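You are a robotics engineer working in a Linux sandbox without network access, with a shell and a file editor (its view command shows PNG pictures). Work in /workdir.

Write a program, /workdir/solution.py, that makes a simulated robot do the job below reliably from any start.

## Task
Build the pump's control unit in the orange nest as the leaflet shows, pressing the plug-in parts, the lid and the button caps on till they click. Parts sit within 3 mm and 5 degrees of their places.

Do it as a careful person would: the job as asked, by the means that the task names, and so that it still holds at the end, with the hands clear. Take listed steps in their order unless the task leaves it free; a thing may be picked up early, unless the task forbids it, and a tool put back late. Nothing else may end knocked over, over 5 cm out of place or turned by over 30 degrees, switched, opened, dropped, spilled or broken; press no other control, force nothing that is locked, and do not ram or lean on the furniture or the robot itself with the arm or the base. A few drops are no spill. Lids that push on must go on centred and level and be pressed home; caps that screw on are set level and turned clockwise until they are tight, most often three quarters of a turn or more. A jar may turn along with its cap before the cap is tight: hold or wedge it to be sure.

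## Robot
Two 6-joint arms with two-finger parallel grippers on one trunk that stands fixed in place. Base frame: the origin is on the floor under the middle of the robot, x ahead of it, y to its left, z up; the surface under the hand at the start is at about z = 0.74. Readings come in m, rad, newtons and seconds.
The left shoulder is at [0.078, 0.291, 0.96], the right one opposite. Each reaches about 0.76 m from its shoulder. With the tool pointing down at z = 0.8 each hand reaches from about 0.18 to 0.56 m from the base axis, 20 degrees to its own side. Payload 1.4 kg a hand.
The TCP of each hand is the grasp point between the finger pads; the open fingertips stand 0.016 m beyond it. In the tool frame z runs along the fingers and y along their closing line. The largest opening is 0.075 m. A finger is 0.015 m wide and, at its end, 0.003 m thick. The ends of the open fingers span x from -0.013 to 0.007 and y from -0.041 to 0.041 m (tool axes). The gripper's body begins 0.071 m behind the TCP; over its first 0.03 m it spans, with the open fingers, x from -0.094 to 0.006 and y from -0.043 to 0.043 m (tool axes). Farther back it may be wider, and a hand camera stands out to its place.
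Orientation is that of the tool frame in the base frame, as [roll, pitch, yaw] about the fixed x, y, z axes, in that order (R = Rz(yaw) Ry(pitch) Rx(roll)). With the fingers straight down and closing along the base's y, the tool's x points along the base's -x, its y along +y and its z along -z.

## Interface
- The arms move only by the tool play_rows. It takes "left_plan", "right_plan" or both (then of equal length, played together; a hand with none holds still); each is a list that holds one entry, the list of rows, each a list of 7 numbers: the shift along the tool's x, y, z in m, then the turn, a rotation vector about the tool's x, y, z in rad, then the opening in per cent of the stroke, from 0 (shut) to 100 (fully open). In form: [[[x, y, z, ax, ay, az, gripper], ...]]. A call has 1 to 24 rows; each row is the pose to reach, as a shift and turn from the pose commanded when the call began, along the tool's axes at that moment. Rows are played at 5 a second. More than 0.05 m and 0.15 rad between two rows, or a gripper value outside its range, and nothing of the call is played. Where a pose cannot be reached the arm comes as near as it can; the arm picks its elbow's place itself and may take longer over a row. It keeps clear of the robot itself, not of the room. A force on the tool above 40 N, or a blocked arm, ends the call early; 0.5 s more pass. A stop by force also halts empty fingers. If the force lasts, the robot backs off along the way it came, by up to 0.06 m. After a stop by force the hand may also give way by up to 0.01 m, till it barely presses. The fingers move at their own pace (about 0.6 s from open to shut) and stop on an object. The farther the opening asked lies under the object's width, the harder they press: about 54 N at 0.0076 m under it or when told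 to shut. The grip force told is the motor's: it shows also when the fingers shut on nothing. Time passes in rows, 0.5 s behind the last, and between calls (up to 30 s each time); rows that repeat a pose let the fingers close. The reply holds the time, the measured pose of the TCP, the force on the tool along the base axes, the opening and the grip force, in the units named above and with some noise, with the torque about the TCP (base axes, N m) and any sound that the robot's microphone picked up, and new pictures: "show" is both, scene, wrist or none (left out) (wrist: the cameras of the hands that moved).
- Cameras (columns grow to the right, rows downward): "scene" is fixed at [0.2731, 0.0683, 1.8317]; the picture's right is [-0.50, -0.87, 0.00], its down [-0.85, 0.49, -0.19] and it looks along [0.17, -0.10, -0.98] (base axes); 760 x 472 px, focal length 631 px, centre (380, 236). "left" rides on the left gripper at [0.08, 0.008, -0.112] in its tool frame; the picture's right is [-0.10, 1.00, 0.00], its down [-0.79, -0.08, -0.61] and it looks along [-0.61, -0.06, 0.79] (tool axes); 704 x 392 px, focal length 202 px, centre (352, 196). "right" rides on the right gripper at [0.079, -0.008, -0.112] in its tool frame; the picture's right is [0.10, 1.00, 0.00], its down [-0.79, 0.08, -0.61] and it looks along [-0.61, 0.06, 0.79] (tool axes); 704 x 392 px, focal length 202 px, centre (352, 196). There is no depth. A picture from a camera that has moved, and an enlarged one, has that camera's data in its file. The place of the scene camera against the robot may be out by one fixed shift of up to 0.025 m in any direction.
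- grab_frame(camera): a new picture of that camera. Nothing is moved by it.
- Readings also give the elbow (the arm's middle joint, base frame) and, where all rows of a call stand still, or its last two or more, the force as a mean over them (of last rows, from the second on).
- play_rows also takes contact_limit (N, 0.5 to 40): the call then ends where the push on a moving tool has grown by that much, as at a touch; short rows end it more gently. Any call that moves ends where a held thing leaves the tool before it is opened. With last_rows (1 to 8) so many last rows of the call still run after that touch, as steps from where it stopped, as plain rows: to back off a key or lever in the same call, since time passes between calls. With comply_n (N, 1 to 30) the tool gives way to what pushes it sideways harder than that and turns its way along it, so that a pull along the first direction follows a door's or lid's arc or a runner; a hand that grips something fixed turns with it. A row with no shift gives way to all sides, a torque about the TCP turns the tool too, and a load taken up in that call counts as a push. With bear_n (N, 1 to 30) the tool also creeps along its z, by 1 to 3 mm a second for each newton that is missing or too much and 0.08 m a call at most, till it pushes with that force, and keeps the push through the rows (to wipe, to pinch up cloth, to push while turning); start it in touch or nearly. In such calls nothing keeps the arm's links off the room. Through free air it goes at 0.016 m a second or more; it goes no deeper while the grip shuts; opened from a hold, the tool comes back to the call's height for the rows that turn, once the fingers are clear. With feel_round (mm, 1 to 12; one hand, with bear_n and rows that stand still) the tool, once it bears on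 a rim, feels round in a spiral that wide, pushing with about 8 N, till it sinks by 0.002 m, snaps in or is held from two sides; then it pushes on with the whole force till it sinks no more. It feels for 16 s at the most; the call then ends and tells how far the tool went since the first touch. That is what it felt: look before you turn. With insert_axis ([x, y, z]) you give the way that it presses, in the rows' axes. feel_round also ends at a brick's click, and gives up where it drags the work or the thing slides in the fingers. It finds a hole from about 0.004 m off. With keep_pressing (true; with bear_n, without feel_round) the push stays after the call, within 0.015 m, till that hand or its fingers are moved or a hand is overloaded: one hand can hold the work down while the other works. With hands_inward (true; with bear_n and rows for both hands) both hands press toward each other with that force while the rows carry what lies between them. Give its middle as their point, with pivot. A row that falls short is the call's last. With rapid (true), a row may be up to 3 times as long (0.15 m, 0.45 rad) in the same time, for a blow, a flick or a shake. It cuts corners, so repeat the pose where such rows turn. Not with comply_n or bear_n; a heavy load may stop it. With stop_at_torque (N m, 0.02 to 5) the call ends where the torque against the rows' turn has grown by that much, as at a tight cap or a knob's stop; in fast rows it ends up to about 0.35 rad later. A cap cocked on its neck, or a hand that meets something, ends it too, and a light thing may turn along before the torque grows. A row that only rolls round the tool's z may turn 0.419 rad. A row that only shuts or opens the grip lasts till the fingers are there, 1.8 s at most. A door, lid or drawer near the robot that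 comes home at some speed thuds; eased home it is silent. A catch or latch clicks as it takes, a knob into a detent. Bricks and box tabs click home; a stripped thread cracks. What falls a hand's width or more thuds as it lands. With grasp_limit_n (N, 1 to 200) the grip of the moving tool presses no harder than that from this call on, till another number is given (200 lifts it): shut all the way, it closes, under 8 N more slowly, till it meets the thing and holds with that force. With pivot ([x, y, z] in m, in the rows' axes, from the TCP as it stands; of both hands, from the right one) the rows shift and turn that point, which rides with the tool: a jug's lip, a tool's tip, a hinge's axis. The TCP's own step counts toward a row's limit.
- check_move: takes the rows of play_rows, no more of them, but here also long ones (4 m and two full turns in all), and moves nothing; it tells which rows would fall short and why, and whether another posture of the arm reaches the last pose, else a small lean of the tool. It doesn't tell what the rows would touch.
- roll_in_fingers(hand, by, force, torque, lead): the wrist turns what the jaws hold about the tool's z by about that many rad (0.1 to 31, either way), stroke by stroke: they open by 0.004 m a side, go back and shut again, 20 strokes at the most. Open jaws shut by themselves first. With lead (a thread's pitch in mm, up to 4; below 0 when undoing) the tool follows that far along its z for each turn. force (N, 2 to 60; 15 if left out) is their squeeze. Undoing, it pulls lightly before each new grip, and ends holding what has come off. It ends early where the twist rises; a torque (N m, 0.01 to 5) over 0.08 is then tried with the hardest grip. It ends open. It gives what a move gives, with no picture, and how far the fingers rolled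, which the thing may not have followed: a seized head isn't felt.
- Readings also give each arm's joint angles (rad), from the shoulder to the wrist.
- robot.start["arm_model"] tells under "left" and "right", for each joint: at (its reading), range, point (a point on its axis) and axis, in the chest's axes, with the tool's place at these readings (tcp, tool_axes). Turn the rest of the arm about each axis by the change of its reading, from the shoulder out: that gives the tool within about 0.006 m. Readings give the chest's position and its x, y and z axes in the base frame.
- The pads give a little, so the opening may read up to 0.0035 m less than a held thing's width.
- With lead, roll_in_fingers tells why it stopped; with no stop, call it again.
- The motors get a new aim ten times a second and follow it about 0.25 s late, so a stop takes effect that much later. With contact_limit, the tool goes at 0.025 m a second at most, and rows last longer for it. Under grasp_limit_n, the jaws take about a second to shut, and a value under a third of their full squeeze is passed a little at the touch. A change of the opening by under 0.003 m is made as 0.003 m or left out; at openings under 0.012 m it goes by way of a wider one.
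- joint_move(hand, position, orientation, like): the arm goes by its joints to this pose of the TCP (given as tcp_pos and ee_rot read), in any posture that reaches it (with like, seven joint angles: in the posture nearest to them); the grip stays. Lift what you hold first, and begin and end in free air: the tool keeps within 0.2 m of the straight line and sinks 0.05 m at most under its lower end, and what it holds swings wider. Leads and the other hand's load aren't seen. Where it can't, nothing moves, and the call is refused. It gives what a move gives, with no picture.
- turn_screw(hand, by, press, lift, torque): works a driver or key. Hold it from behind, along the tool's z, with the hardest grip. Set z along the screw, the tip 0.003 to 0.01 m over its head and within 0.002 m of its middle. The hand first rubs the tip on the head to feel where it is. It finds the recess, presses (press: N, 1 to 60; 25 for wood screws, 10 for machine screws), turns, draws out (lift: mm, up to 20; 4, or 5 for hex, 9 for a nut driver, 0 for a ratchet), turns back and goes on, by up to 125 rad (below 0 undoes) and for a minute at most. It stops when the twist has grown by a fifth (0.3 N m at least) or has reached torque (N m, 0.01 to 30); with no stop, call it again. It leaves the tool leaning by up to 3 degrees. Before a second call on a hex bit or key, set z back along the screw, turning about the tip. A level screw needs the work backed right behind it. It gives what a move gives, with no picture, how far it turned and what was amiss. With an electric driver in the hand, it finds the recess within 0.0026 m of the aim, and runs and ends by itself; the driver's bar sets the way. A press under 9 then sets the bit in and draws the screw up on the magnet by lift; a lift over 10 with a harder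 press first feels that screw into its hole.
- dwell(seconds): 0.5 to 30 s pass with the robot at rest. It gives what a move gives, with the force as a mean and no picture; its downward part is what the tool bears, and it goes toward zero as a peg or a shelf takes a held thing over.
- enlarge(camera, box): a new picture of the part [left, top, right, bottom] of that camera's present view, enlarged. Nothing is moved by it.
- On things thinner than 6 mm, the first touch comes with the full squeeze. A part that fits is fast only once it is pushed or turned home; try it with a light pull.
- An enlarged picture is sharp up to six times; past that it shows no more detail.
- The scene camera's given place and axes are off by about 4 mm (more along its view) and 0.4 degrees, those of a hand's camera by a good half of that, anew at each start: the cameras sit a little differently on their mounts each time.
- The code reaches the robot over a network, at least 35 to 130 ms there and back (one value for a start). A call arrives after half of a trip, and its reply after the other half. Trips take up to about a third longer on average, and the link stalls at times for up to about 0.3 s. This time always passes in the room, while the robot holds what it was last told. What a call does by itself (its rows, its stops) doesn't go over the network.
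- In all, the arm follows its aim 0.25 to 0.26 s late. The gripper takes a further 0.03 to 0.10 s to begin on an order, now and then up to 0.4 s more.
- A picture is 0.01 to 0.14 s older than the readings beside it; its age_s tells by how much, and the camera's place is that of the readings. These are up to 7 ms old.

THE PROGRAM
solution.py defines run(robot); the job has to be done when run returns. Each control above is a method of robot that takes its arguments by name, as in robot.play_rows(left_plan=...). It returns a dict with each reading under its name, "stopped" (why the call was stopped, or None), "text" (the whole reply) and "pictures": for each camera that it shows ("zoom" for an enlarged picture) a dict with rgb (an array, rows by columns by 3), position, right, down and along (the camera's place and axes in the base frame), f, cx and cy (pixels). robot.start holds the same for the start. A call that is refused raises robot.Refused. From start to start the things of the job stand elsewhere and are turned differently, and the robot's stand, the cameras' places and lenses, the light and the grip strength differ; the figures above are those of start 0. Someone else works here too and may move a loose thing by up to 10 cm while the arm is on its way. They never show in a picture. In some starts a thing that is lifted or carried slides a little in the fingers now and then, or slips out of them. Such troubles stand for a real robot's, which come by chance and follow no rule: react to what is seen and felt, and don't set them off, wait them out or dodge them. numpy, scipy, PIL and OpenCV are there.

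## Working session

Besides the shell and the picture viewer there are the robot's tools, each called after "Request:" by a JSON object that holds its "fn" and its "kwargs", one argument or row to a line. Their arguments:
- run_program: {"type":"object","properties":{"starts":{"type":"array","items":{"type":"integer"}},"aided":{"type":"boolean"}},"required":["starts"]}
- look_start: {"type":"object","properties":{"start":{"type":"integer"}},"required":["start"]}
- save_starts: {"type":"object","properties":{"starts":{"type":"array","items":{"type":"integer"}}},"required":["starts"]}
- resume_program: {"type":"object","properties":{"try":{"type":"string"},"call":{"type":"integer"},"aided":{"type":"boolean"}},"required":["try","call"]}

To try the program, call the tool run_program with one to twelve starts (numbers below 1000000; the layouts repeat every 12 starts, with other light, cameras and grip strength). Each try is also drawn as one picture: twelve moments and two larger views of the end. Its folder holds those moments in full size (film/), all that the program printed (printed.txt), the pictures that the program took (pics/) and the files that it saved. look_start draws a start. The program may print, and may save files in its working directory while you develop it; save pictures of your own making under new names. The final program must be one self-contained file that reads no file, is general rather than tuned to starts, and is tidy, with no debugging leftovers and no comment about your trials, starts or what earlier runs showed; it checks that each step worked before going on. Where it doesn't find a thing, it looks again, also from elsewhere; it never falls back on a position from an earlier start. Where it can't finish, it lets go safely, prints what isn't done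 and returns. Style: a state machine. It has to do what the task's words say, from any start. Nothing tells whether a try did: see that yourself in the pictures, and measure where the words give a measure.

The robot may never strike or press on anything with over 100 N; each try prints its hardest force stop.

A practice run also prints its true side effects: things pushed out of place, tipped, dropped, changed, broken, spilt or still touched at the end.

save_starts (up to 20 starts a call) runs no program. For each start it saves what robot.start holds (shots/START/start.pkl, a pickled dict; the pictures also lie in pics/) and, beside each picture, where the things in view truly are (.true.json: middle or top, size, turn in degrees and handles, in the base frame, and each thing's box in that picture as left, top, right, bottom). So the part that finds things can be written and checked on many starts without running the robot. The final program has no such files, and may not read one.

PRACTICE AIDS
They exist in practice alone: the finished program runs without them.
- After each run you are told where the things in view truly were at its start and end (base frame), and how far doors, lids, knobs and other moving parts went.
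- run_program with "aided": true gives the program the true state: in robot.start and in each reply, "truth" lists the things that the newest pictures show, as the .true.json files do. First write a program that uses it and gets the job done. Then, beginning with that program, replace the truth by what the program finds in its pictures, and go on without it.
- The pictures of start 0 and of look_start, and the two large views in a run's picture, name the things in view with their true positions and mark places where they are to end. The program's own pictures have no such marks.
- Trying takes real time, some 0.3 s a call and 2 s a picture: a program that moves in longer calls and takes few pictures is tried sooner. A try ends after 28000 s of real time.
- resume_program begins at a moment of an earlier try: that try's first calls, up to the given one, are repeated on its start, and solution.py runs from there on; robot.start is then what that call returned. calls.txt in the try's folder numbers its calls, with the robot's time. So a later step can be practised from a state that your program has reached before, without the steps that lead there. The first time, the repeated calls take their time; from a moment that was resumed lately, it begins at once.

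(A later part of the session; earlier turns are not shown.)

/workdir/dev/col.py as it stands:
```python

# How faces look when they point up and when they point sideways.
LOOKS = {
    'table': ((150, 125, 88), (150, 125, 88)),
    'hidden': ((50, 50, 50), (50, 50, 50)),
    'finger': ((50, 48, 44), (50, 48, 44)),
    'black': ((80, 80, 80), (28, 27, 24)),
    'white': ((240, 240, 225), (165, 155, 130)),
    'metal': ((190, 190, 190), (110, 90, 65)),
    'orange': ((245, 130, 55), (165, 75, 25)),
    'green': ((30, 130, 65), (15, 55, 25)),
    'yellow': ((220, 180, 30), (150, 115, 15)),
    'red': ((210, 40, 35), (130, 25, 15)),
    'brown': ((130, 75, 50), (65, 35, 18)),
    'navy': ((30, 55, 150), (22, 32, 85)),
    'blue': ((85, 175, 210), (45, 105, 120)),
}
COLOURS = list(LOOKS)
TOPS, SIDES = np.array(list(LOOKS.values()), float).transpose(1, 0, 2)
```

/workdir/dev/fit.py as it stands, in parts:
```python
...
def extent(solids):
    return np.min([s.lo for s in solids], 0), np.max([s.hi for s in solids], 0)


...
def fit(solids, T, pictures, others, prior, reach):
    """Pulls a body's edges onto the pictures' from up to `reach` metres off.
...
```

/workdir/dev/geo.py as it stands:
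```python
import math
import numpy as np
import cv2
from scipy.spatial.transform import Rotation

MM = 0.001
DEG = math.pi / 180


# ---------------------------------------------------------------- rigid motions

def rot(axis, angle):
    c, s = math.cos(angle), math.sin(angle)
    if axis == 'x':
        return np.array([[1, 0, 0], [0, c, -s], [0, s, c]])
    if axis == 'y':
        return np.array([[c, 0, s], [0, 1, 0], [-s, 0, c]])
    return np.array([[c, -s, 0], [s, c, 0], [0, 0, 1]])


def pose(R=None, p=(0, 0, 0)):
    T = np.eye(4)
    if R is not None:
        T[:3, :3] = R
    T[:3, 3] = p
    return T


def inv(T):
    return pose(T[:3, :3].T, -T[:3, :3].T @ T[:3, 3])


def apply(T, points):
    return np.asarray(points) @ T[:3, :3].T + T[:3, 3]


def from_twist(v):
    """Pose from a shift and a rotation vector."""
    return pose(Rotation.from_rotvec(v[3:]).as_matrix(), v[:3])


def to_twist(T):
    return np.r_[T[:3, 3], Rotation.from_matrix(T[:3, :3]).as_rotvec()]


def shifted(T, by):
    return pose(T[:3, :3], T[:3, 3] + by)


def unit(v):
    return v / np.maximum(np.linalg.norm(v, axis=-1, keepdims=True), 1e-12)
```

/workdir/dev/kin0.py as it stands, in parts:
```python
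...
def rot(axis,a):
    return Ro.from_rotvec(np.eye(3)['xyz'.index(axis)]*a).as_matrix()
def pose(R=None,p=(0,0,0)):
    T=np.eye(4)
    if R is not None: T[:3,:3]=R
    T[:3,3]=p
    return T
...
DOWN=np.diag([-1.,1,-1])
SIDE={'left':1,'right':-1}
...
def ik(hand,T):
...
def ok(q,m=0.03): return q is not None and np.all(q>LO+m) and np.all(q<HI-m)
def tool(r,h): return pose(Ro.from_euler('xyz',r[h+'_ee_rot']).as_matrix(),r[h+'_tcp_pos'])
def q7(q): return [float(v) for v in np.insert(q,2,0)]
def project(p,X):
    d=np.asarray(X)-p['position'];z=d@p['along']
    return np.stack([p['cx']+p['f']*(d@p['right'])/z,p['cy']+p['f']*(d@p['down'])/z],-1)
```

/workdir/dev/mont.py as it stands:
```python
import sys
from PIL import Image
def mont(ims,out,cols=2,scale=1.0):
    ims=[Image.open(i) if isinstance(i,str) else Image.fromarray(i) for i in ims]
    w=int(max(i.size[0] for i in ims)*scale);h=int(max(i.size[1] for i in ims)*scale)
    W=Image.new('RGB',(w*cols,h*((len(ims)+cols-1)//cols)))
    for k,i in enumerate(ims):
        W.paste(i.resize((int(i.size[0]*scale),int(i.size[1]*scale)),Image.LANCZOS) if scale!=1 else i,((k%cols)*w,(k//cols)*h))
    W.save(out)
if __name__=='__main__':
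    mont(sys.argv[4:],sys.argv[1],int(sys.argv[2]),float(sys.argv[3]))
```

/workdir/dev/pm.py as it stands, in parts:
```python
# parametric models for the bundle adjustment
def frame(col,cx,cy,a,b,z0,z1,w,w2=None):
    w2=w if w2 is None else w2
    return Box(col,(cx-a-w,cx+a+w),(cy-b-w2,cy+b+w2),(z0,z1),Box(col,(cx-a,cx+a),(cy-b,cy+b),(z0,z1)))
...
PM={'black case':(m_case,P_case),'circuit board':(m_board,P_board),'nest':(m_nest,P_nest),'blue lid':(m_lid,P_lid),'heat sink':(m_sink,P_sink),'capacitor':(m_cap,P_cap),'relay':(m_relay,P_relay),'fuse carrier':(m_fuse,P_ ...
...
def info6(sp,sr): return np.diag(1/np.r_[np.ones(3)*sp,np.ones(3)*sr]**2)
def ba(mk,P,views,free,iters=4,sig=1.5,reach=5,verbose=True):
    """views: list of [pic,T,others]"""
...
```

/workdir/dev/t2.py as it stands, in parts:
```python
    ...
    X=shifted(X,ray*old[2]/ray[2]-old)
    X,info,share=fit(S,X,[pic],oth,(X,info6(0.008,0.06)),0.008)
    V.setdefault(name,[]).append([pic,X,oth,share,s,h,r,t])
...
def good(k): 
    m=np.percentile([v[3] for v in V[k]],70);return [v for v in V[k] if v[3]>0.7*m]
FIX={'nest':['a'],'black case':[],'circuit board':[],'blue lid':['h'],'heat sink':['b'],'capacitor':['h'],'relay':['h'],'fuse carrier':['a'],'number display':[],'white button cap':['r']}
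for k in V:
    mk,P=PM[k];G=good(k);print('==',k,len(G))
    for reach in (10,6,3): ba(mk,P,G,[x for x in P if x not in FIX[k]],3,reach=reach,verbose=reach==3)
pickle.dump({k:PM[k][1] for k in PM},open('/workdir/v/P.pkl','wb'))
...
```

View /workdir/v/a.png

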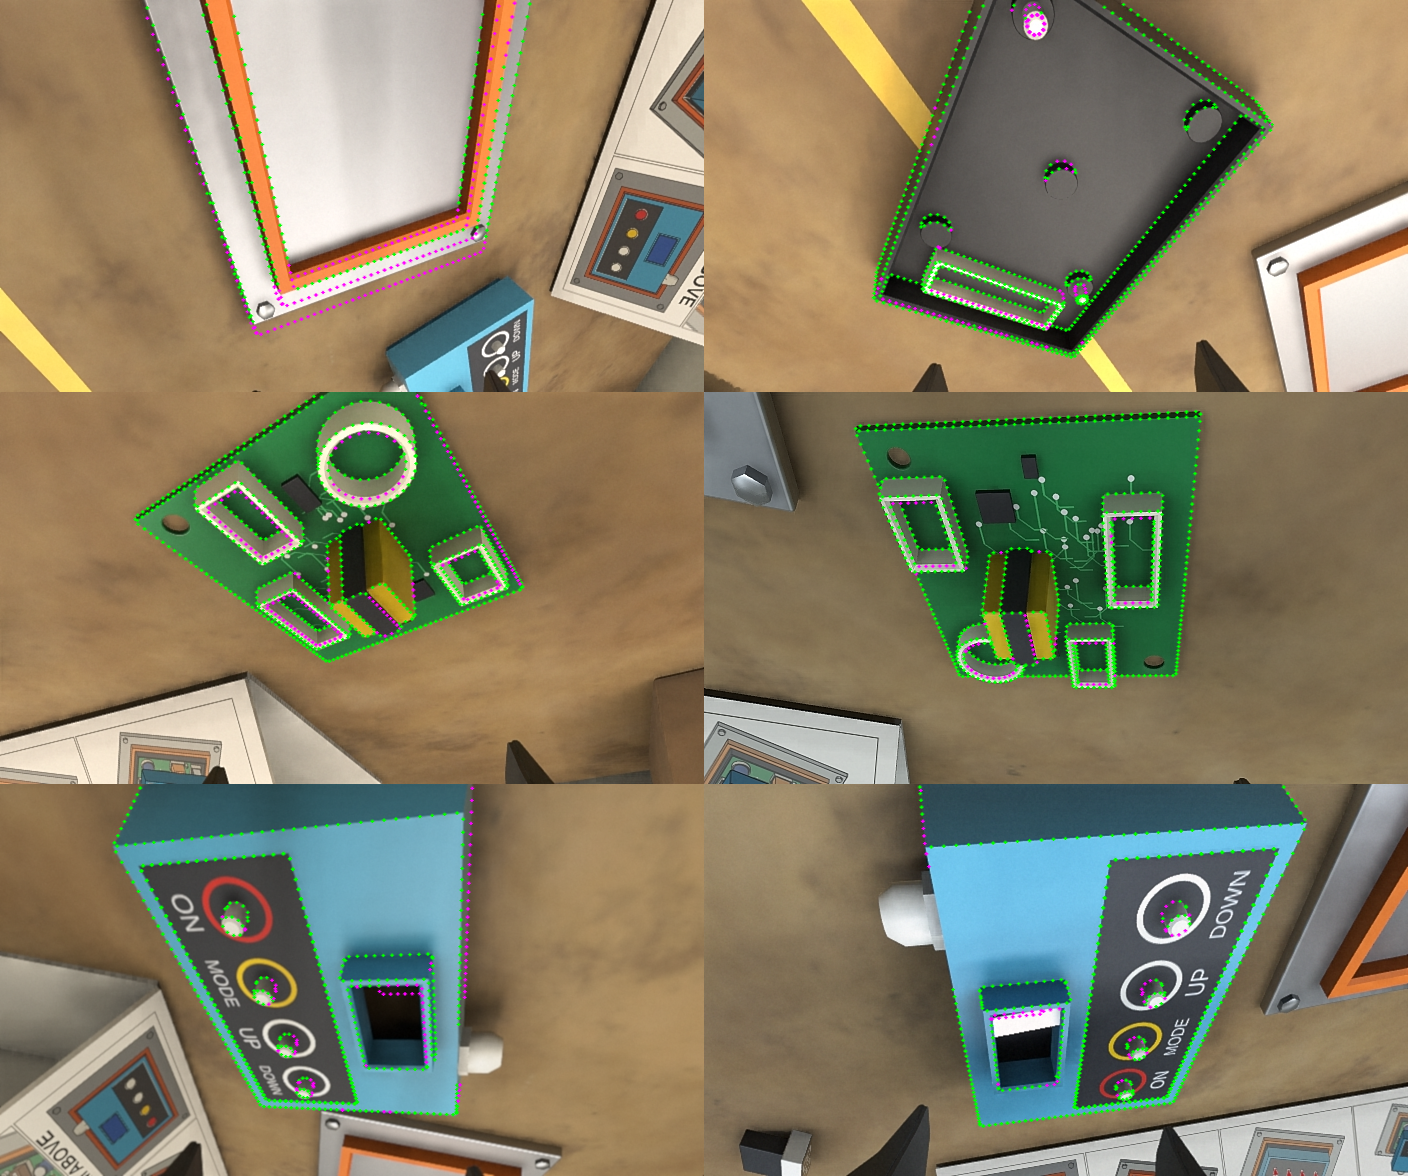

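```bash
cd /workdir/dev; cat > ex4.py <<'E'
import pickle
LOG=[]
def run(robot):
    th={t['name']:t for t in robot.start['truth']}
    th['nest']={'centre':[0.505,-0.031,0.75],'yaw':-90,'tilt':0,'name':'nest'}
    def jm(h,T):
        q=ik(h,T);assert ok(q),q
        return robot.joint_move(hand=h,position=T[:3,3].tolist(),orientation=Ro.from_matrix(T[:3,:3]).as_euler('xyz').tolist(),like=q7(q))
    def look(h,name,locs,tilt,a=0.4,D=0.17,side=0):
        t=th[name];W=[np.array(t['centre'])+rot('z',math.radians(t['yaw']))@np.array(l)/1000 for l in locs]
        c=np.mean(W,0);az=math.atan2(c[1]-0.3*SIDE[h],c[0]-0.06)
        R=rot('z',az)@rot('y',-math.radians(tilt))@rot('z',side)@DOWN
        T=pose(R,c-R@(np.array([0.08,0,-0.113])+D*np.array([-math.sin(a),0,math.cos(a)])))
        r=jm(h,T)
        M=tool(r,h);s=robot.start['pictures'][h];M0=tool(robot.start,h);Q=M[:3,:3]@M0[:3,:3].T
        p={**s,'position':M[:3,3]+Q@(s['position']-M0[:3,3]),**{k:Q@s[k] for k in('right','down','along')}}
        for c in W:
            u,v=project(p,c);hh=33;w=59
            z=robot.enlarge(camera=h,box=[int(max(0,u-w)),int(max(0,v-hh)),int(min(704,u+w)),int(max(0,v-hh)+2*hh)])
            LOG.append((name,h,T,r,dict(th[name]),z['pictures']['zoom']))
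    jm('right',pose(rot('z',-0.7)@DOWN,[0.28,-0.48,0.93]))
    look('left','black case',[(-45,-32,5),(54,38,5)],10,0.3,0.19)
    look('left','circuit board',[(33,-25,-5),(-25,-33,-5)],25,0.35,0.18)
    jm('left',pose(rot('z',0.7)@DOWN,[0.28,0.48,0.93]))
    look('right','nest',[(68,-52,5)],20,0.35,0.18)
    look('right','blue lid',[(30,-29,15)],25,0.35,0.18)
    p=robot.start['pictures']['scene']
    for n in ('blue lid','black case'):
        u,v=project(p,th[n]['centre'])
        z=robot.enlarge(camera='scene',box=[int(u-70),int(v-43),int(u+70),int(v+43)]);LOG.append((n,'scene',0,0,th[n],z['pictures']['zoom']))
    pickle.dump(LOG,open('log.pkl','wb'))
E
cat kin0.py ex4.py > ../solution.py
```

```text
(no output)
```

Request:
{"fn": "run_program", "kwargs": {
  "starts": [2],
  "aided": true
}}

```text
start 2: the program ran to its end; ended at 8 s after 14 calls; force stops 0; side effects: none; picture: runs/007_start2/film.png
truly, at the start (base frame, m): black case middle [0.371, 0.178, 0.75], turned 32.0 degrees; heat sink middle [0.604, 0.142, 0.756], turned 25.0 degrees; circuit board middle [0.568, 0.247, 0.754], turned -165.0 degrees; capacitor middle [0.306, -0.282, 0.75], turned 76.0 degrees; relay middle [0.361, -0.397, 0.746], turned 145.0 degrees; fuse carrier middle [0.439, -0.438, 0.746], turned -12.0 degrees; number display middle [0.239, -0.108, 0.749], turned -114.0 degrees; blue lid middle [0.584, -0.218, 0.763], turned 105.0 degrees; red button cap middle [0.607, -0.456, 0.746], turned -14.0 degrees; yellow button cap middle [0.456, -0.261, 0.746], turned 115.0 degrees; white button cap middle [0.262, -0.201, 0.746], turned -171.0 degrees; white button cap middle [0.342, -0.138, 0.746], turned 176.0 degrees
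truly, at the end (base frame, m): black case middle [0.371, 0.178, 0.75], turned 32.0 degrees; heat sink middle [0.604, 0.142, 0.756], turned 25.0 degrees; circuit board middle [0.568, 0.247, 0.754], turned -165.0 degrees; capacitor middle [0.306, -0.282, 0.75], turned 76.0 degrees; relay middle [0.361, -0.397, 0.746], turned 145.0 degrees; fuse carrier middle [0.439, -0.438, 0.746], turned -12.0 degrees; number display middle [0.239, -0.108, 0.749], turned -114.0 degrees; blue lid middle [0.584, -0.218, 0.763], turned 105.0 degrees; red button cap middle [0.607, -0.456, 0.746], turned -14.0 degrees; yellow button cap middle [0.456, -0.261, 0.746], turned 115.0 degrees; white button cap middle [0.262, -0.201, 0.746], turned -171.0 degrees; white button cap middle [0.342, -0.138, 0.746], turned 176.0 degrees; leaflet middle [0.775, 0.034, 0.873], turned -90.0 degrees; relay carton middle [0.84, -0.52, 0.785], turned -97.0 degrees
```

```bash
cd /workdir; python3 - <<'E'
import sys,pickle,glob;sys.path.insert(0,'dev')
from mont import mont
L=pickle.load(open(sorted(glob.glob('runs/*_start2/log.pkl'))[-1],'rb'))
g=lambda a:(255*(a/255.)**0.8).astype('uint8')
mont([g(l[5]['rgb'][:392]) for l in L],'v/a.png',2)
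E
```

```text
(no output)
```

View /workdir/v/a.png

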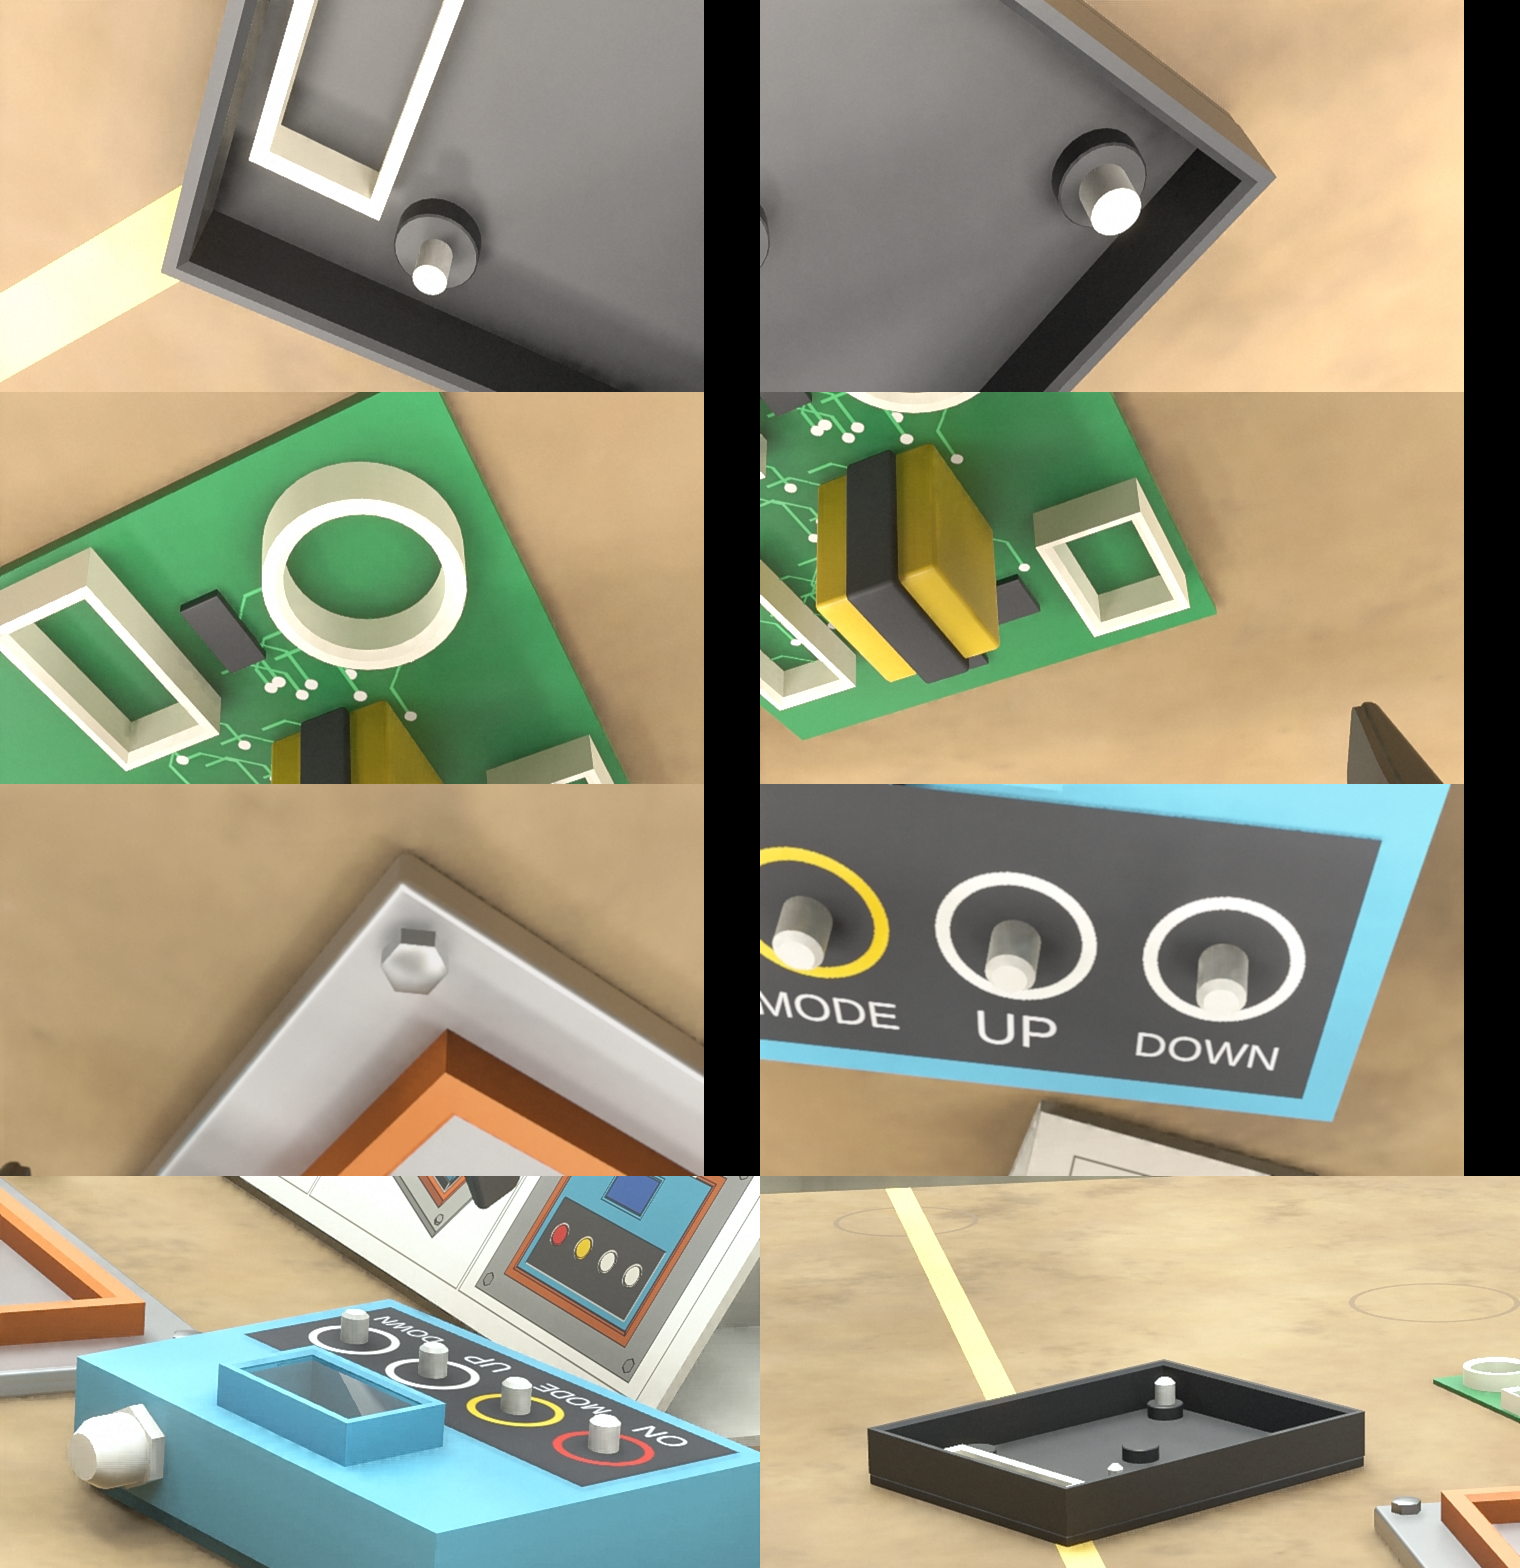

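```bash
cd /workdir; cat > dev/solid.py <<'E'


# ---------------------------------------------------------------- solids

class Solid:
    """A convex piece of a part, bounded by planes, less an optional convex hole."""

    def __init__(self, colour, corners, normals, offsets, hole, bevel):
        self.colour, self.hole, self.bevel = colour, hole, bevel * MM
        scale = np.linalg.norm(normals, axis=1)
        self.normals, self.offsets = normals / scale[:, None], offsets / scale
        self.corners, self.lo, self.hi = corners, corners.min(0), corners.max(0)

    def span(self, origin, rays):
        """Where rays enter and leave, and the normals facing them there."""
        rate = rays @ self.normals.T
        rate = np.where(np.abs(rate) < 1e-9, 1e-9, rate)
        t = (self.offsets - self.normals @ origin) / rate
        enter, leave = np.where(rate < 0, t, -np.inf), np.where(rate > 0, t, np.inf)
        return enter.max(1), leave.min(1), self.normals[enter.argmax(1)], -self.normals[leave.argmin(1)]

    def distance(self, points):
        d = (points @ self.normals.T - self.offsets).max(-1)
        if self.hole:
            walls = self.hole.normals[2:]
            out = (points @ walls.T - self.hole.offsets[2:]).max(-1)
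            d = np.maximum(d, -np.maximum(out, self.hole.lo[2] - points[..., 2] if self.hole.lo[2] > self.lo[2] else -1))
        return d


class Block(Solid):
    """A box given in mm. With flare its sides lean out by that much towards the top
    (one number, or four for -x, +x, -y, +y)."""

    def __init__(self, colour, x, y, z, hole=None, bevel=0.0, flare=0.0):
        a, b, c, d = np.ones(4) * flare
        height = z[1] - z[0]
        corners = np.array([(x[i] + k * (-a, b)[i], y[j] + k * (-c, d)[j], z[k])
                            for k in (0, 1) for i, j in ((0, 0), (1, 0), (1, 1), (0, 1))]) * MM
        normals = np.array([(0, 0, -1), (0, 0, 1), (0, -height, -c), (height, 0, -b), (0, height, -d), (-height, 0, -a)],
                           float)
        super().__init__(colour, corners, normals, (normals * corners[[0, 4, 0, 1, 2, 3]]).sum(1), hole, bevel)

    def outline(self, eye, step):
        """Points on the edges, with their directions."""
        points, tangents = [], []
        for k in range(4):
            after = (k + 1) % 4
            for i, j, faces in ((k, after, [0, k + 2]), (k + 4, after + 4, [1, k + 2]),
                                (after, after + 4, [k + 2, after + 2])):
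                start, run = self.corners[i], self.corners[j] - self.corners[i]
                count = int(math.sqrt(run @ run) / step + 0.5)
                if self.bevel:
                    a, b = self.normals[faces] @ (eye - start)
                    m = unit(np.abs([b, a]) if a * b < 0 else np.ones(2))
                    start = start + self.bevel * (m - 1) @ self.normals[faces]
                points.append(start + np.outer((np.arange(count) + 0.5) / max(count, 1), run))
                tangents.append(np.tile(unit(run), (count, 1)))
        return points, tangents


class Drum(Solid):
    """A cylinder along z, given in mm. With flare its radius grows by that much towards the top."""

    def __init__(self, colour, centre, radius, z, hole=None, bevel=0.0, flare=0.0):
        self.centre, self.radii = np.array(centre, float) * MM, np.array([radius, radius + flare]) * MM
        angle = np.arange(20) * math.pi / 10
        out = np.c_[np.cos(angle), np.sin(angle)]
        corners = np.concatenate([np.c_[self.centre + r * out, np.full(20, h * MM)] for r, h in zip(self.radii, z)])
        normals = np.r_[[(0, 0, -1), (0, 0, 1)], np.c_[out, np.full(20, -flare / (z[1] - z[0]))]]
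        offsets = (normals * corners[np.r_[0, 20, 0:20]]).sum(1) - np.r_[0, 0, np.full(20, 0.006 * radius * MM)]
        super().__init__(colour, corners, normals, offsets, hole, bevel)

    def outline(self, eye, step):
        """Points on the rims and on the two contour lines, with their directions."""
        points, tangents = [], []
        o = eye[:2] - self.centre
        for radius, z, up in zip(self.radii, (self.lo[2], self.hi[2]), (-1, 1)):
            count = max(8, int(2 * math.pi * radius / step))
            angle = 2 * math.pi * (np.arange(count) + 0.5) / count
            out = np.c_[np.cos(angle), np.sin(angle)]
            a, b = out @ o - radius, np.full(count, up * (eye[2] - z))
            inset = self.bevel * (unit(np.where((a * b < 0)[:, None], np.abs(np.c_[b, a]), 1.0)) - 1)
            points.append(np.c_[self.centre + out * (radius + inset[:, :1]), z + up * inset[:, 1]])
            tangents.append(np.c_[-out[:, 1], out[:, 0], np.zeros(count)])
        height = self.hi[2] - self.lo[2]
        count = int(height / step + 0.5)
        if np.hypot(*o) > radius == self.radii[0] and count:
            z = self.lo[2] + height * (np.arange(count) + 0.5) / count
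            for side in (-1, 1):
                angle = math.atan2(o[1], o[0]) + side * math.acos(radius / np.hypot(*o))
                xy = self.centre + radius * np.array([math.cos(angle), math.sin(angle)])
                points.append(np.c_[np.tile(xy, (count, 1)), z])
                tangents.append(np.tile([0, 0, 1.0], (count, 1)))
        return points, tangents


def cast(bodies, eye, rays):
    """First hits of rays on bodies (pairs of solids and pose): range, normal and colour."""
    reach = np.full(len(rays), np.inf)
    normal = np.zeros((len(rays), 3))
    colour = np.full(len(rays), COLOURS.index('table'))
    for solids, T in bodies:
        R = T[:3, :3]
        origin, local = (eye - T[:3, 3]) @ R, rays @ R
        for solid in solids:
            middle = (solid.lo + solid.hi) / 2 - origin
            aside = middle @ middle - (local @ middle) ** 2
            near = np.flatnonzero(aside < ((solid.hi - solid.lo) ** 2).sum() / 4)
            if not len(near):
                continue
            t0, t1, n, _ = solid.span(origin, local[near])
            if solid.hole:
                h0, h1, _, m = solid.hole.span(origin, local[near])
                inside = (h0 <= t0 + 1e-7) & (t0 < h1)
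                t0, n = np.where(inside, h1, t0), np.where(inside[:, None], m, n)
            hit = (t0 < t1 - 1e-7) & (t0 > 0) & (t0 < reach[near])
            near = near[hit]
            reach[near], normal[near], colour[near] = t0[hit], n[hit] @ R.T, COLOURS.index(solid.colour)
    return reach, normal, colour
E
python3 - <<'E'
import re
s=open('/workdir/dev/pm.py').read()
a=s.index('def frame');b=s.index('PM={')
new='''Box=Block
def frame(col,cx,cy,a,b,z0,z1,w,c=0,d=0):
    X,Y=(cx-a-w,cx+a+w),(cy-b-w,cy+b+w);x,y=(cx-a,cx+a),(cy-b,cy+b)
    if not c: return [Box(col,X,Y,(z0,z1),Box(col,x,y,(z0,z1)))]
    return [Box(col,X,Y,(z0,z1-d),Box(col,x,y,(z0,z1-d))),Box(col,X,Y,(z1-d,z1),Box(col,x,y,(z1-d,z1),flare=c))]
def m_case(p):
    S=[Box('black',(-68,68),(-52,52),(0,p['fl']))]+frame('black',0,0,68-p['w'],52-p['w'],p['fl'],p['h'],p['w'],p['c'],p['d'])+frame('white',p['px'],p['py'],p['pa'],p['pb'],p['fl'],p['ph'],p['pw'],p['pc'],p['pd'])
    for x,y in ((-1,-1),(-1,1),(1,-1),(1,1),(0,0)):
        c=(p['bx']+x*p['ba'],y*p['bb'])
        S.append(Drum('black',c,p['br'],(p['fl'],p['bh'])))
        r=p['gr'] if x>0 else p['gs']
        if x*y>0: S+= [Drum('white',c,r,(p['bh'],p['gh'])),Drum('white',c,r,(p['gh'],p['th']),flare=-p['tr'])]
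    return S
P_case=dict(h=20,w=3,c=1.3,d=1.5,fl=3,px=-52,py=0,pa=7.4,pb=30.4,ph=12,pw=2.2,pc=1,pd=1.2,bx=10.5,ba=43.5,bb=36,br=6,bh=8,gr=3.2,gs=2.4,gh=16,tr=1.5,th=18)
def m_board(p):
    t=p['t']
    S=[Box('green',(-51.5,51.5),(-p['b'],p['b']),(0,t))]
    for k in 'rfd': S+=frame('white',p[k+'x'],p[k+'y'],p[k+'a'],p[k+'b'],t,p['sh'],p['w'],p['c'],p['d'])
    c=(p['cx'],p['cy']);z=p['ch']-p['d']
    S.append(Drum('white',c,p['cr']+p['cw'],(t,z),Drum('white',c,p['cr'],(t,z))))
    S.append(Drum('white',c,p['cr']+p['cw'],(z,p['ch']),Drum('white',c,p['cr'],(z,p['ch']),flare=p['c'])))
    S.append(Box('yellow',(p['tx']-p['ta'],p['tx']+p['ta']),(p['ty']-p['tb'],p['ty']+p['tb']),(t,p['th']),bevel=1))
    S.append(Box('black',(p['tx']-p['ka'],p['tx']+p['ka']),(p['ty']-p['kb'],p['ty']+p['kb']),(t,p['kh']),bevel=0.6))
    return S
P_board=dict(t=1.8,b=45,rx=-24.5,ry=-34,ra=11.3,rb=6.8,fx=35.5,fy=12,fa=12.3,fb=6.3,dx=-12.5,dy=28,da=16.3,db=6.3,sh=8.8,w=2.1,c=1,d=1.2,cx=33.5,cy=-27,cr=10.3,cw=2.6,ch=8.8,tx=-0.5,ty=-8,ta=11,tb=10,th=25.8,ka=12.3,kb=3.8,kh=27.3)
def m_nest(p):
    return [Box('metal',(-p['A'],p['A']),(-p['B'],p['B']),(-p['t'],0),bevel=1.5)]+frame('orange',0,0,p['a'],p['b'],0,p['h'],p['w'],p['c'],p['d'])
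P_nest=dict(A=94,B=78,t=8,a=68.6,b=52.6,h=10,w=8,c=2,d=2.5)
def m_lid(p):
    h=p['h']
    S=[Box('blue',(-68,68),(-52,52),(p['z0'],h)),Box('blue',(-64.6,64.6),(-48.6,48.6),(0,p['z0'])),
       *frame('blue',p['wx'],p['wy'],p['wa'],p['wb'],h,p['wh'],p['ww']),
       Box('hidden',(p['wx']-p['wa'],p['wx']+p['wa']),(p['wy']-p['wb'],p['wy']+p['wb']),(h,p['wh']-2)),
       Box('black',(-p['la'],p['la']),(p['l0'],p['l1']),(h,h+0.2)),
       Box('hidden',(26,50),(52,71),(h-26,h-2))]
    for k in (-1.5,-0.5,0.5,1.5): S+=[Drum('white',(k*p['sp'],p['sy']),p['sr'],(h,p['sh']-p['sd'])),Drum('white',(k*p['sp'],p['sy']),p['sr'],(p['sh']-p['sd'],p['sh']),flare=-p['sc'])]
    return S
P_lid=dict(h=35,z0=5.9,wx=-2,wy=28,wa=21.7,wb=12.8,wh=46,ww=2.3,la=61.8,l0=-46.8,l1=2.8,sp=30,sy=-20,sr=3.8,sh=44,sd=1.2,sc=1.2)
def m_sink(p):
    a,b,h=p['a'],p['b'],p['h']
    S=[Box('metal',(-p['c'],p['c']),(-b,b),(0,h))]
    n=11
    for k in range(n):
        y=-b+(2*b-p['t'])*k/(n-1);S.append(Box('metal',(-a,a),(y,y+p['t']),(0,h)))
    return S
P_sink=dict(a=7,b=30,h=32,c=2,t=1.8)
def m_cap(p): return [Drum('navy',(0,0),p['r'],(0,p['h']),bevel=p['v'])]
P_cap=dict(r=10,h=30,v=1.0)
def m_relay(p): return [Box('orange',(-p['a'],p['a']),(-p['b'],p['b']),(0,p['h']),bevel=p['v'])]
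P_relay=dict(a=11,b=6.5,h=24,v=0.6)
def m_fuse(p): return [Box('brown',(-p['a'],p['a']),(-p['b'],p['b']),(0,p['h']),bevel=p['v'])]
P_fuse=dict(a=12,b=6,h=19,v=0.6)
def m_disp(p): return [Box('black',(-p['a'],p['a']),(-p['b'],p['b']),(0,p['h']),bevel=0.5),Box('white',(-20,20),(-p['B'],p['B']),(p['h'],p['H']),bevel=0.5),Box('black',(-p['fa'],p['fa']),(-p['fb'],p['fb']),(p['H'],p['H']+0.1))]
P_disp=dict(a=16,b=6,h=23,B=11,H=33.8,fa=19.8,fb=10.8)
def m_btn(p): return [Drum('white',(0,0),p['r'],(0,p['h']-p['d'])),Drum('white',(0,0),p['r'],(p['h']-p['d'],p['h']),flare=-p['c'])]
P_btn=dict(r=8,h=12,c=1.2,d=1.2)
'''
open('/workdir/dev/pm.py','w').write(s[:a]+new+s[b:])
s=open('/workdir/dev/t2.py').read()
s=s.replace("'nest':['a'],'black case':[],'circuit board':[],'blue lid':['h'],'heat sink':['b'],'capacitor':['h'],'relay':['h'],'fuse carrier':['a']","'nest':['a'],'black case':[],'circuit board':[],'blue lid':['h'],'heat sink':['b'],'capacitor':['h','r'],'relay':['h','a','b'],'fuse carrier':['a','b']")
s=s.replace("X,info,share=fit(S,X,[pic],oth,(X,info6(0.008,0.06)),0.008)","X,info,share=fit(S,X,[pic],oth,(X,info6(0.008,0.06)),0.016 if name=='nest' else 0.008)").replace("v[3]>0.7*m","v[3]>0.85*m").replace('(10,6,3)','(5,3,3.0001)').replace('ba(mk,P,G,[x for x in P if x not in FIX[k]],3,reach=reach','ba(mk,P,G,[x for x in P if x not in FIX[k]],3,reach=int(reach)').replace('reach==3)','reach==3.0001)')
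open('/workdir/dev/t2.py','w').write(s)
E
rm v/P.pkl; time python3 dev/t2.py >/dev/null; python3 dev/t2.py
```

```text
nest [0.75 0.65 0.53 0.63 0.37 0.72 0.74 0.53 0.61 0.66 0.51 0.6  0.66 0.34 0.19 0.71 0.71 0.6  0.42 0.66 0.68 0.68 0.42 0.71 0.63 0.62 0.57 0.6  0.7  0.26 0.61 0.71 0.67 0.7  0.68 0.74 0.75 0.69 0.73
 0.64 0.41 0.69 0.67 0.66 0.7  0.7  0.67 0.62 0.68 0.67 0.85 0.41 0.73 0.72 0.68 0.75 0.75 0.69 0.22 0.7 ]
black case [0.84 0.89 0.83 0.83 0.87 0.83 0.74 0.87 0.75 0.83 0.79 0.84 0.86 0.77 0.88 0.87 0.86 0.75 0.85 0.85]
circuit board [0.67 0.67 0.57 0.62 0.68 0.65 0.59 0.66 0.65 0.57 0.7  0.6  0.68 0.66 0.68 0.65 0.67 0.57 0.65 0.63]
heat sink [0.54 0.64 0.55 0.36 0.63 0.58 0.44 0.68 0.65 0.31 0.66 0.6 ]
blue lid [0.74 0.8  0.79 0.78 0.8  0.75 0.8  0.75 0.79 0.75 0.79 0.85 0.78 0.77 0.85 0.82 0.82 0.82 0.84 0.8 ]
capacitor [0.66 0.61 0.55 0.61 0.61 0.47 0.51]
relay [0.53 0.64 0.62 0.47 0.68 0.8  0.53 0.64 0.45 0.6  0.77]
fuse carrier [0.65 0.79 0.71 0.9  0.71 0.58 0.64 0.57 0.44 0.84 0.81 0.28]
number display [0.71 0.65 0.61 0.78 0.79 0.8  0.65 0.69 0.7  0.76 0.84 0.84]
white button cap [0.78 0.82 0.94 0.88 0.94 0.92 0.91 0.93]
== nest 47
A=93.55 B=77.59 t=9.29 b=52.59 h=9.88 w=8.05 c=1.96 d=2.07 res 0.18
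== black case 20
h=19.26 w=3.03 c=1.19 d=1.30 fl=3.39 px=-52.00 py=0.01 pa=7.31 pb=30.29 ph=12.48 pw=2.18 pc=1.04 pd=1.15 bx=10.48 ba=43.51 bb=36.00 br=6.42 bh=8.22 gr=3.57 gs=2.55 gh=15.78 tr=1.52 th=17.51 res 0.12
== circuit board 19
t=1.77 b=44.97 rx=-24.53 ry=-33.98 ra=11.19 rb=6.67 fx=35.45 fy=11.96 fa=12.17 fb=6.19 dx=-12.52 dy=27.96 da=16.18 db=6.18 sh=8.88 w=2.22 c=0.81 d=0.19 cx=33.44 cy=-27.01 cr=10.26 cw=2.76 ch=8.69 tx=-0.55 ty=-8.01 ta=11.12 tb=10.10 th=25.70 ka=12.41 kb=4.00 kh=27.05 res 0.25
== heat sink 9
a=6.69 h=32.66 c=1.90 t=1.97 res 0.29
== blue lid 20
z0=5.96 wx=-2.02 wy=27.89 wa=21.91 wb=12.95 wh=45.87 ww=2.12 la=61.81 l0=-46.81 l1=2.82 sp=29.95 sy=-20.01 sr=3.56 sh=43.06 sd=1.27 sc=0.93 res 0.13
== capacitor 5
v=1.02 res 0.3
== relay 7
v=0.58 res 0.2
== fuse carrier 6
h=18.90 v=0.56 res 0.16
== number display 9
a=16.00 b=5.88 h=23.03 B=10.93 H=33.75 fa=19.87 fb=10.84 res 0.28
== white button cap 7
h=11.75 c=1.20 d=1.29 res 0.12
real	1m48.560s
user	2m8.423s
sys	0m0.715s
```

```bash
cd /workdir
cat > dev/t3.py <<'E'
import sys,pickle,time,json;sys.path.insert(0,'/workdir/dev')
for f in ('geo','col','solid','fit','pm'): exec(open(f'/workdir/dev/{f}.py').read())
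np.set_printoptions(precision=2,suppress=True,linewidth=200)
from scipy.optimize import least_squares
for k,v in pickle.load(open('/workdir/v/P.pkl','rb')).items(): PM[k][1].update(v)
V=pickle.load(open('/workdir/v/V.pkl','rb'))
def tool(r,h): return pose(Rotation.from_euler('xyz',r[h+'_ee_rot']).as_matrix(),r[h+'_tcp_pos'])
import kin0
SIDE=kin0.SIDE;DOWN=kin0.DOWN
def frames(h,q):
    s=SIDE[h];T=pose(rot('z',-s*q[0]),[0.06,0.3*s,0.96]);F=[T]
    T=T@pose(rot('y',q[1]),[0.02,0,0]);F.append(T)
    T=T@pose(rot('y',q[2]-np.pi/2),[0,0,0.264]);F.append(T)
    T=T@pose(rot('y',q[3]-np.pi/2),[0.245,0,0.06]);F.append(T)
    T=T@pose(rot('x',s*(q[4]-np.pi/2)),[0,0,-0.074]);F.append(T)
    T=T@pose(rot('z',s*q[5]));F.append(T)
    F.append(T@pose(DOWN,[-0.044,0,-0.1663]))
    return F
D={}
for name in ('nest','black case','circuit board','blue lid'):
    m=np.percentile([v[1] for v in V[name]],70)
    for X,share,s,h,r,t in V[name]:
        if share>0.8*m: D.setdefault(s,[]).append((name,h,X,r,t))
if __name__=='__main__':
  for s in (2,8):
    for name,h,X,r,t in D[s]:
        M=tool(r,h);q=np.delete(r[h+'_joint angles'],2)
        if name=='nest': continue
        c=np.mean(extent(PM[name][0](PM[name][1])),0)
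        R=rot('z',t['yaw']*DEG);Xt=pose(R,t['centre']-R@c);Xt[2,3]=0.74
        Mt=Xt@inv(X)@M
        print(s,h[0],name[:5],q,'dp',(Mt[:3,3]-M[:3,3])*1000,'world',np.degrees(to_twist(Mt@inv(M))[3:]),'tool',np.degrees(to_twist(inv(M)@Mt)[3:]))
E
python3 dev/t3.py
```

```text
2 l black [ 0.48  0.16  2.22  0.55  1.34 -1.49] dp [-0.7   1.21  0.93] world [-0.03 -2.7  -1.15] tool [-2.11  0.8   1.88]
2 l black [0.74 0.6  1.66 0.98 2.2  0.76] dp [-4.31 -5.39 -4.16] world [-0.75 -1.76 -0.97] tool [ 0.84 -1.95 -0.33]
2 l black [ 0.28  0.29  1.99  0.84  1.21 -1.66] dp [ 0.16  1.75 -0.74] world [ 0.34 -2.79 -1.25] tool [-1.88  1.25  2.09]
2 l black [ 0.28  0.18  2.15  0.74  1.22 -1.89] dp [1.55 3.27 0.3 ] world [ 0.3  -2.67 -0.87] tool [-1.6   1.54  1.74]
2 l black [ 0.57  0.72  1.42  1.17  1.7  -0.53] dp [-2.9  -1.58 -2.63] world [-0.67 -2.39 -1.24] tool [-2.05 -1.68  0.8 ]
2 l circu [-0.03  1.09  0.65  1.18  1.32 -0.04] dp [-4.25  0.71 -0.37] world [ 1.01 -2.33 -0.78] tool [-0.84 -2.01  1.52]
2 l circu [0.27 0.77 1.4  0.58 2.06 0.51] dp [4.83 7.37 0.17] world [ 0.46 -1.68 -0.8 ] tool [ 0.44 -1.85  0.25]
2 l circu [-0.18  0.83  1.2   0.76  0.99 -1.38] dp [-3.82  4.03  0.16] world [ 1.34 -2.34 -0.49] tool [-1.8   0.35  2.04]
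2 l circu [-0.11  0.81  1.35  0.4   1.3  -0.31] dp [-5.73  1.42  1.03] world [ 1.33 -2.12 -0.61] tool [-1.12 -1.61  1.68]
2 l circu [-0.2   0.74  1.46  0.48  1.45  1.28] dp [-1.6  -3.75  3.89] world [ 1.16 -1.93 -1.08] tool [ 1.82 -0.75  1.54]
2 r blue  [ 0.26  0.74  1.4   0.49  1.8  -0.02] dp [0.2  2.37 2.85] world [-2.34 -0.92  1.12] tool [ 1.64 -0.75 -2.09]
2 r blue  [-0.04  0.88  1.13  0.73  1.28  0.34] dp [ 1.81 -0.85 -1.4 ] world [-2.81 -0.93  0.94] tool [ 1.9  -1.14 -2.18]
2 r blue  [-0.04  0.94  0.91  1.18  0.95 -1.55] dp [-1.19  2.41 -0.93] world [-2.16 -1.16  1.7 ] tool [-0.08  1.91 -2.29]
2 r blue  [-0.02  0.96  0.98  0.83  1.13 -0.17] dp [ 1.59  1.84 -0.97] world [-2.4  -1.19  1.26] tool [ 1.77  0.04 -2.37]
2 r blue  [ 0.22  0.95  1.04  0.85  1.34 -1.05] dp [-1.63  6.06  0.18] world [-1.87 -1.22  1.63] tool [ 0.99  1.17 -2.3 ]
8 l black [ 0.32  0.21  2.17  0.43  1.94 -0.1 ] dp [-1.51  1.37 -0.26] world [-0.87  0.46  0.35] tool [ 0.84  0.3  -0.54]
8 l black [ 0.41  0.59  1.74  0.99  1.85 -1.45] dp [ 1.87  2.23 -1.22] world [-0.55 -0.25  1.49] tool [ 0.03 -0.66 -1.47]
8 l black [ 0.32  0.53  1.83  0.82  1.74 -1.23] dp [ 0.56  2.18 -0.55] world [-0.52  0.56  0.47] tool [ 0.64 -0.49 -0.38]
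8 l black [-0.02  0.74  1.34  1.32  1.85  1.57] dp [ 0.92 -0.95  0.33] world [-1.12 -0.41  1.06] tool [ 0.18  1.36 -0.81]
8 l black [ 0.21  0.61  1.63  0.84  1.79 -0.2 ] dp [-0.32  3.09 -0.13] world [-0.9   0.34  1.38] tool [ 0.93  0.27 -1.37]
8 l circu [ 0.3   1.06  0.81  0.95  1.7  -1.43] dp [-0.11  3.1  -0.84] world [-0.48  0.65  1.02] tool [ 0.66 -0.19 -1.11]
8 l circu [ 0.08  0.89  1.16  0.79  1.16 -1.94] dp [-1.36  4.56 -1.73] world [-0.5   1.15  1.35] tool [ 0.35 -0.31 -1.78]
8 l circu [0.14 0.87 1.16 0.52 1.72 0.38] dp [-4.53  4.15 -3.17] world [-0.9   1.21  0.35] tool [ 0.19  1.36 -0.72]
8 l circu [0.11 0.91 1.06 0.72 1.81 1.22] dp [-4.13 -0.2  -0.77] world [-1.15  0.51  0.06] tool [-0.12  1.16 -0.49]
8 l circu [0.01 0.82 1.27 0.45 1.53 0.74] dp [-4.64  1.88 -4.27] world [-1.24  1.17  0.76] tool [-0.3   1.23 -1.37]
8 r blue  [0.08 1.01 0.88 0.87 1.28 0.45] dp [-2.31  0.15 -2.1 ] world [-0.47  2.07  1.61] tool [ 0.79  2.37 -0.93]
8 r blue  [0.22 0.74 1.4  0.44 1.58 0.47] dp [-0.51 -0.72 -2.38] world [-0.9   2.38  1.91] tool [ 0.52  2.54 -1.86]
8 r blue  [ 0.27  0.69  1.49  0.49  1.39 -1.05] dp [-0.9  -4.33 -5.89] world [-1.04  1.94  1.14] tool [-2.08  1.07 -0.83]
8 r blue  [ 0.21  0.66  1.56  0.48  1.17 -1.49] dp [-0.82 -2.29 -6.39] world [-0.77  1.84  1.5 ] tool [-2.41 -0.12 -0.62]
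8 r blue  [0.36 0.84 1.23 0.52 1.91 0.36] dp [-1.65 -3.52 -6.67] world [-1.79  3.01  1.88] tool [ 0.48  2.61 -2.96]
```

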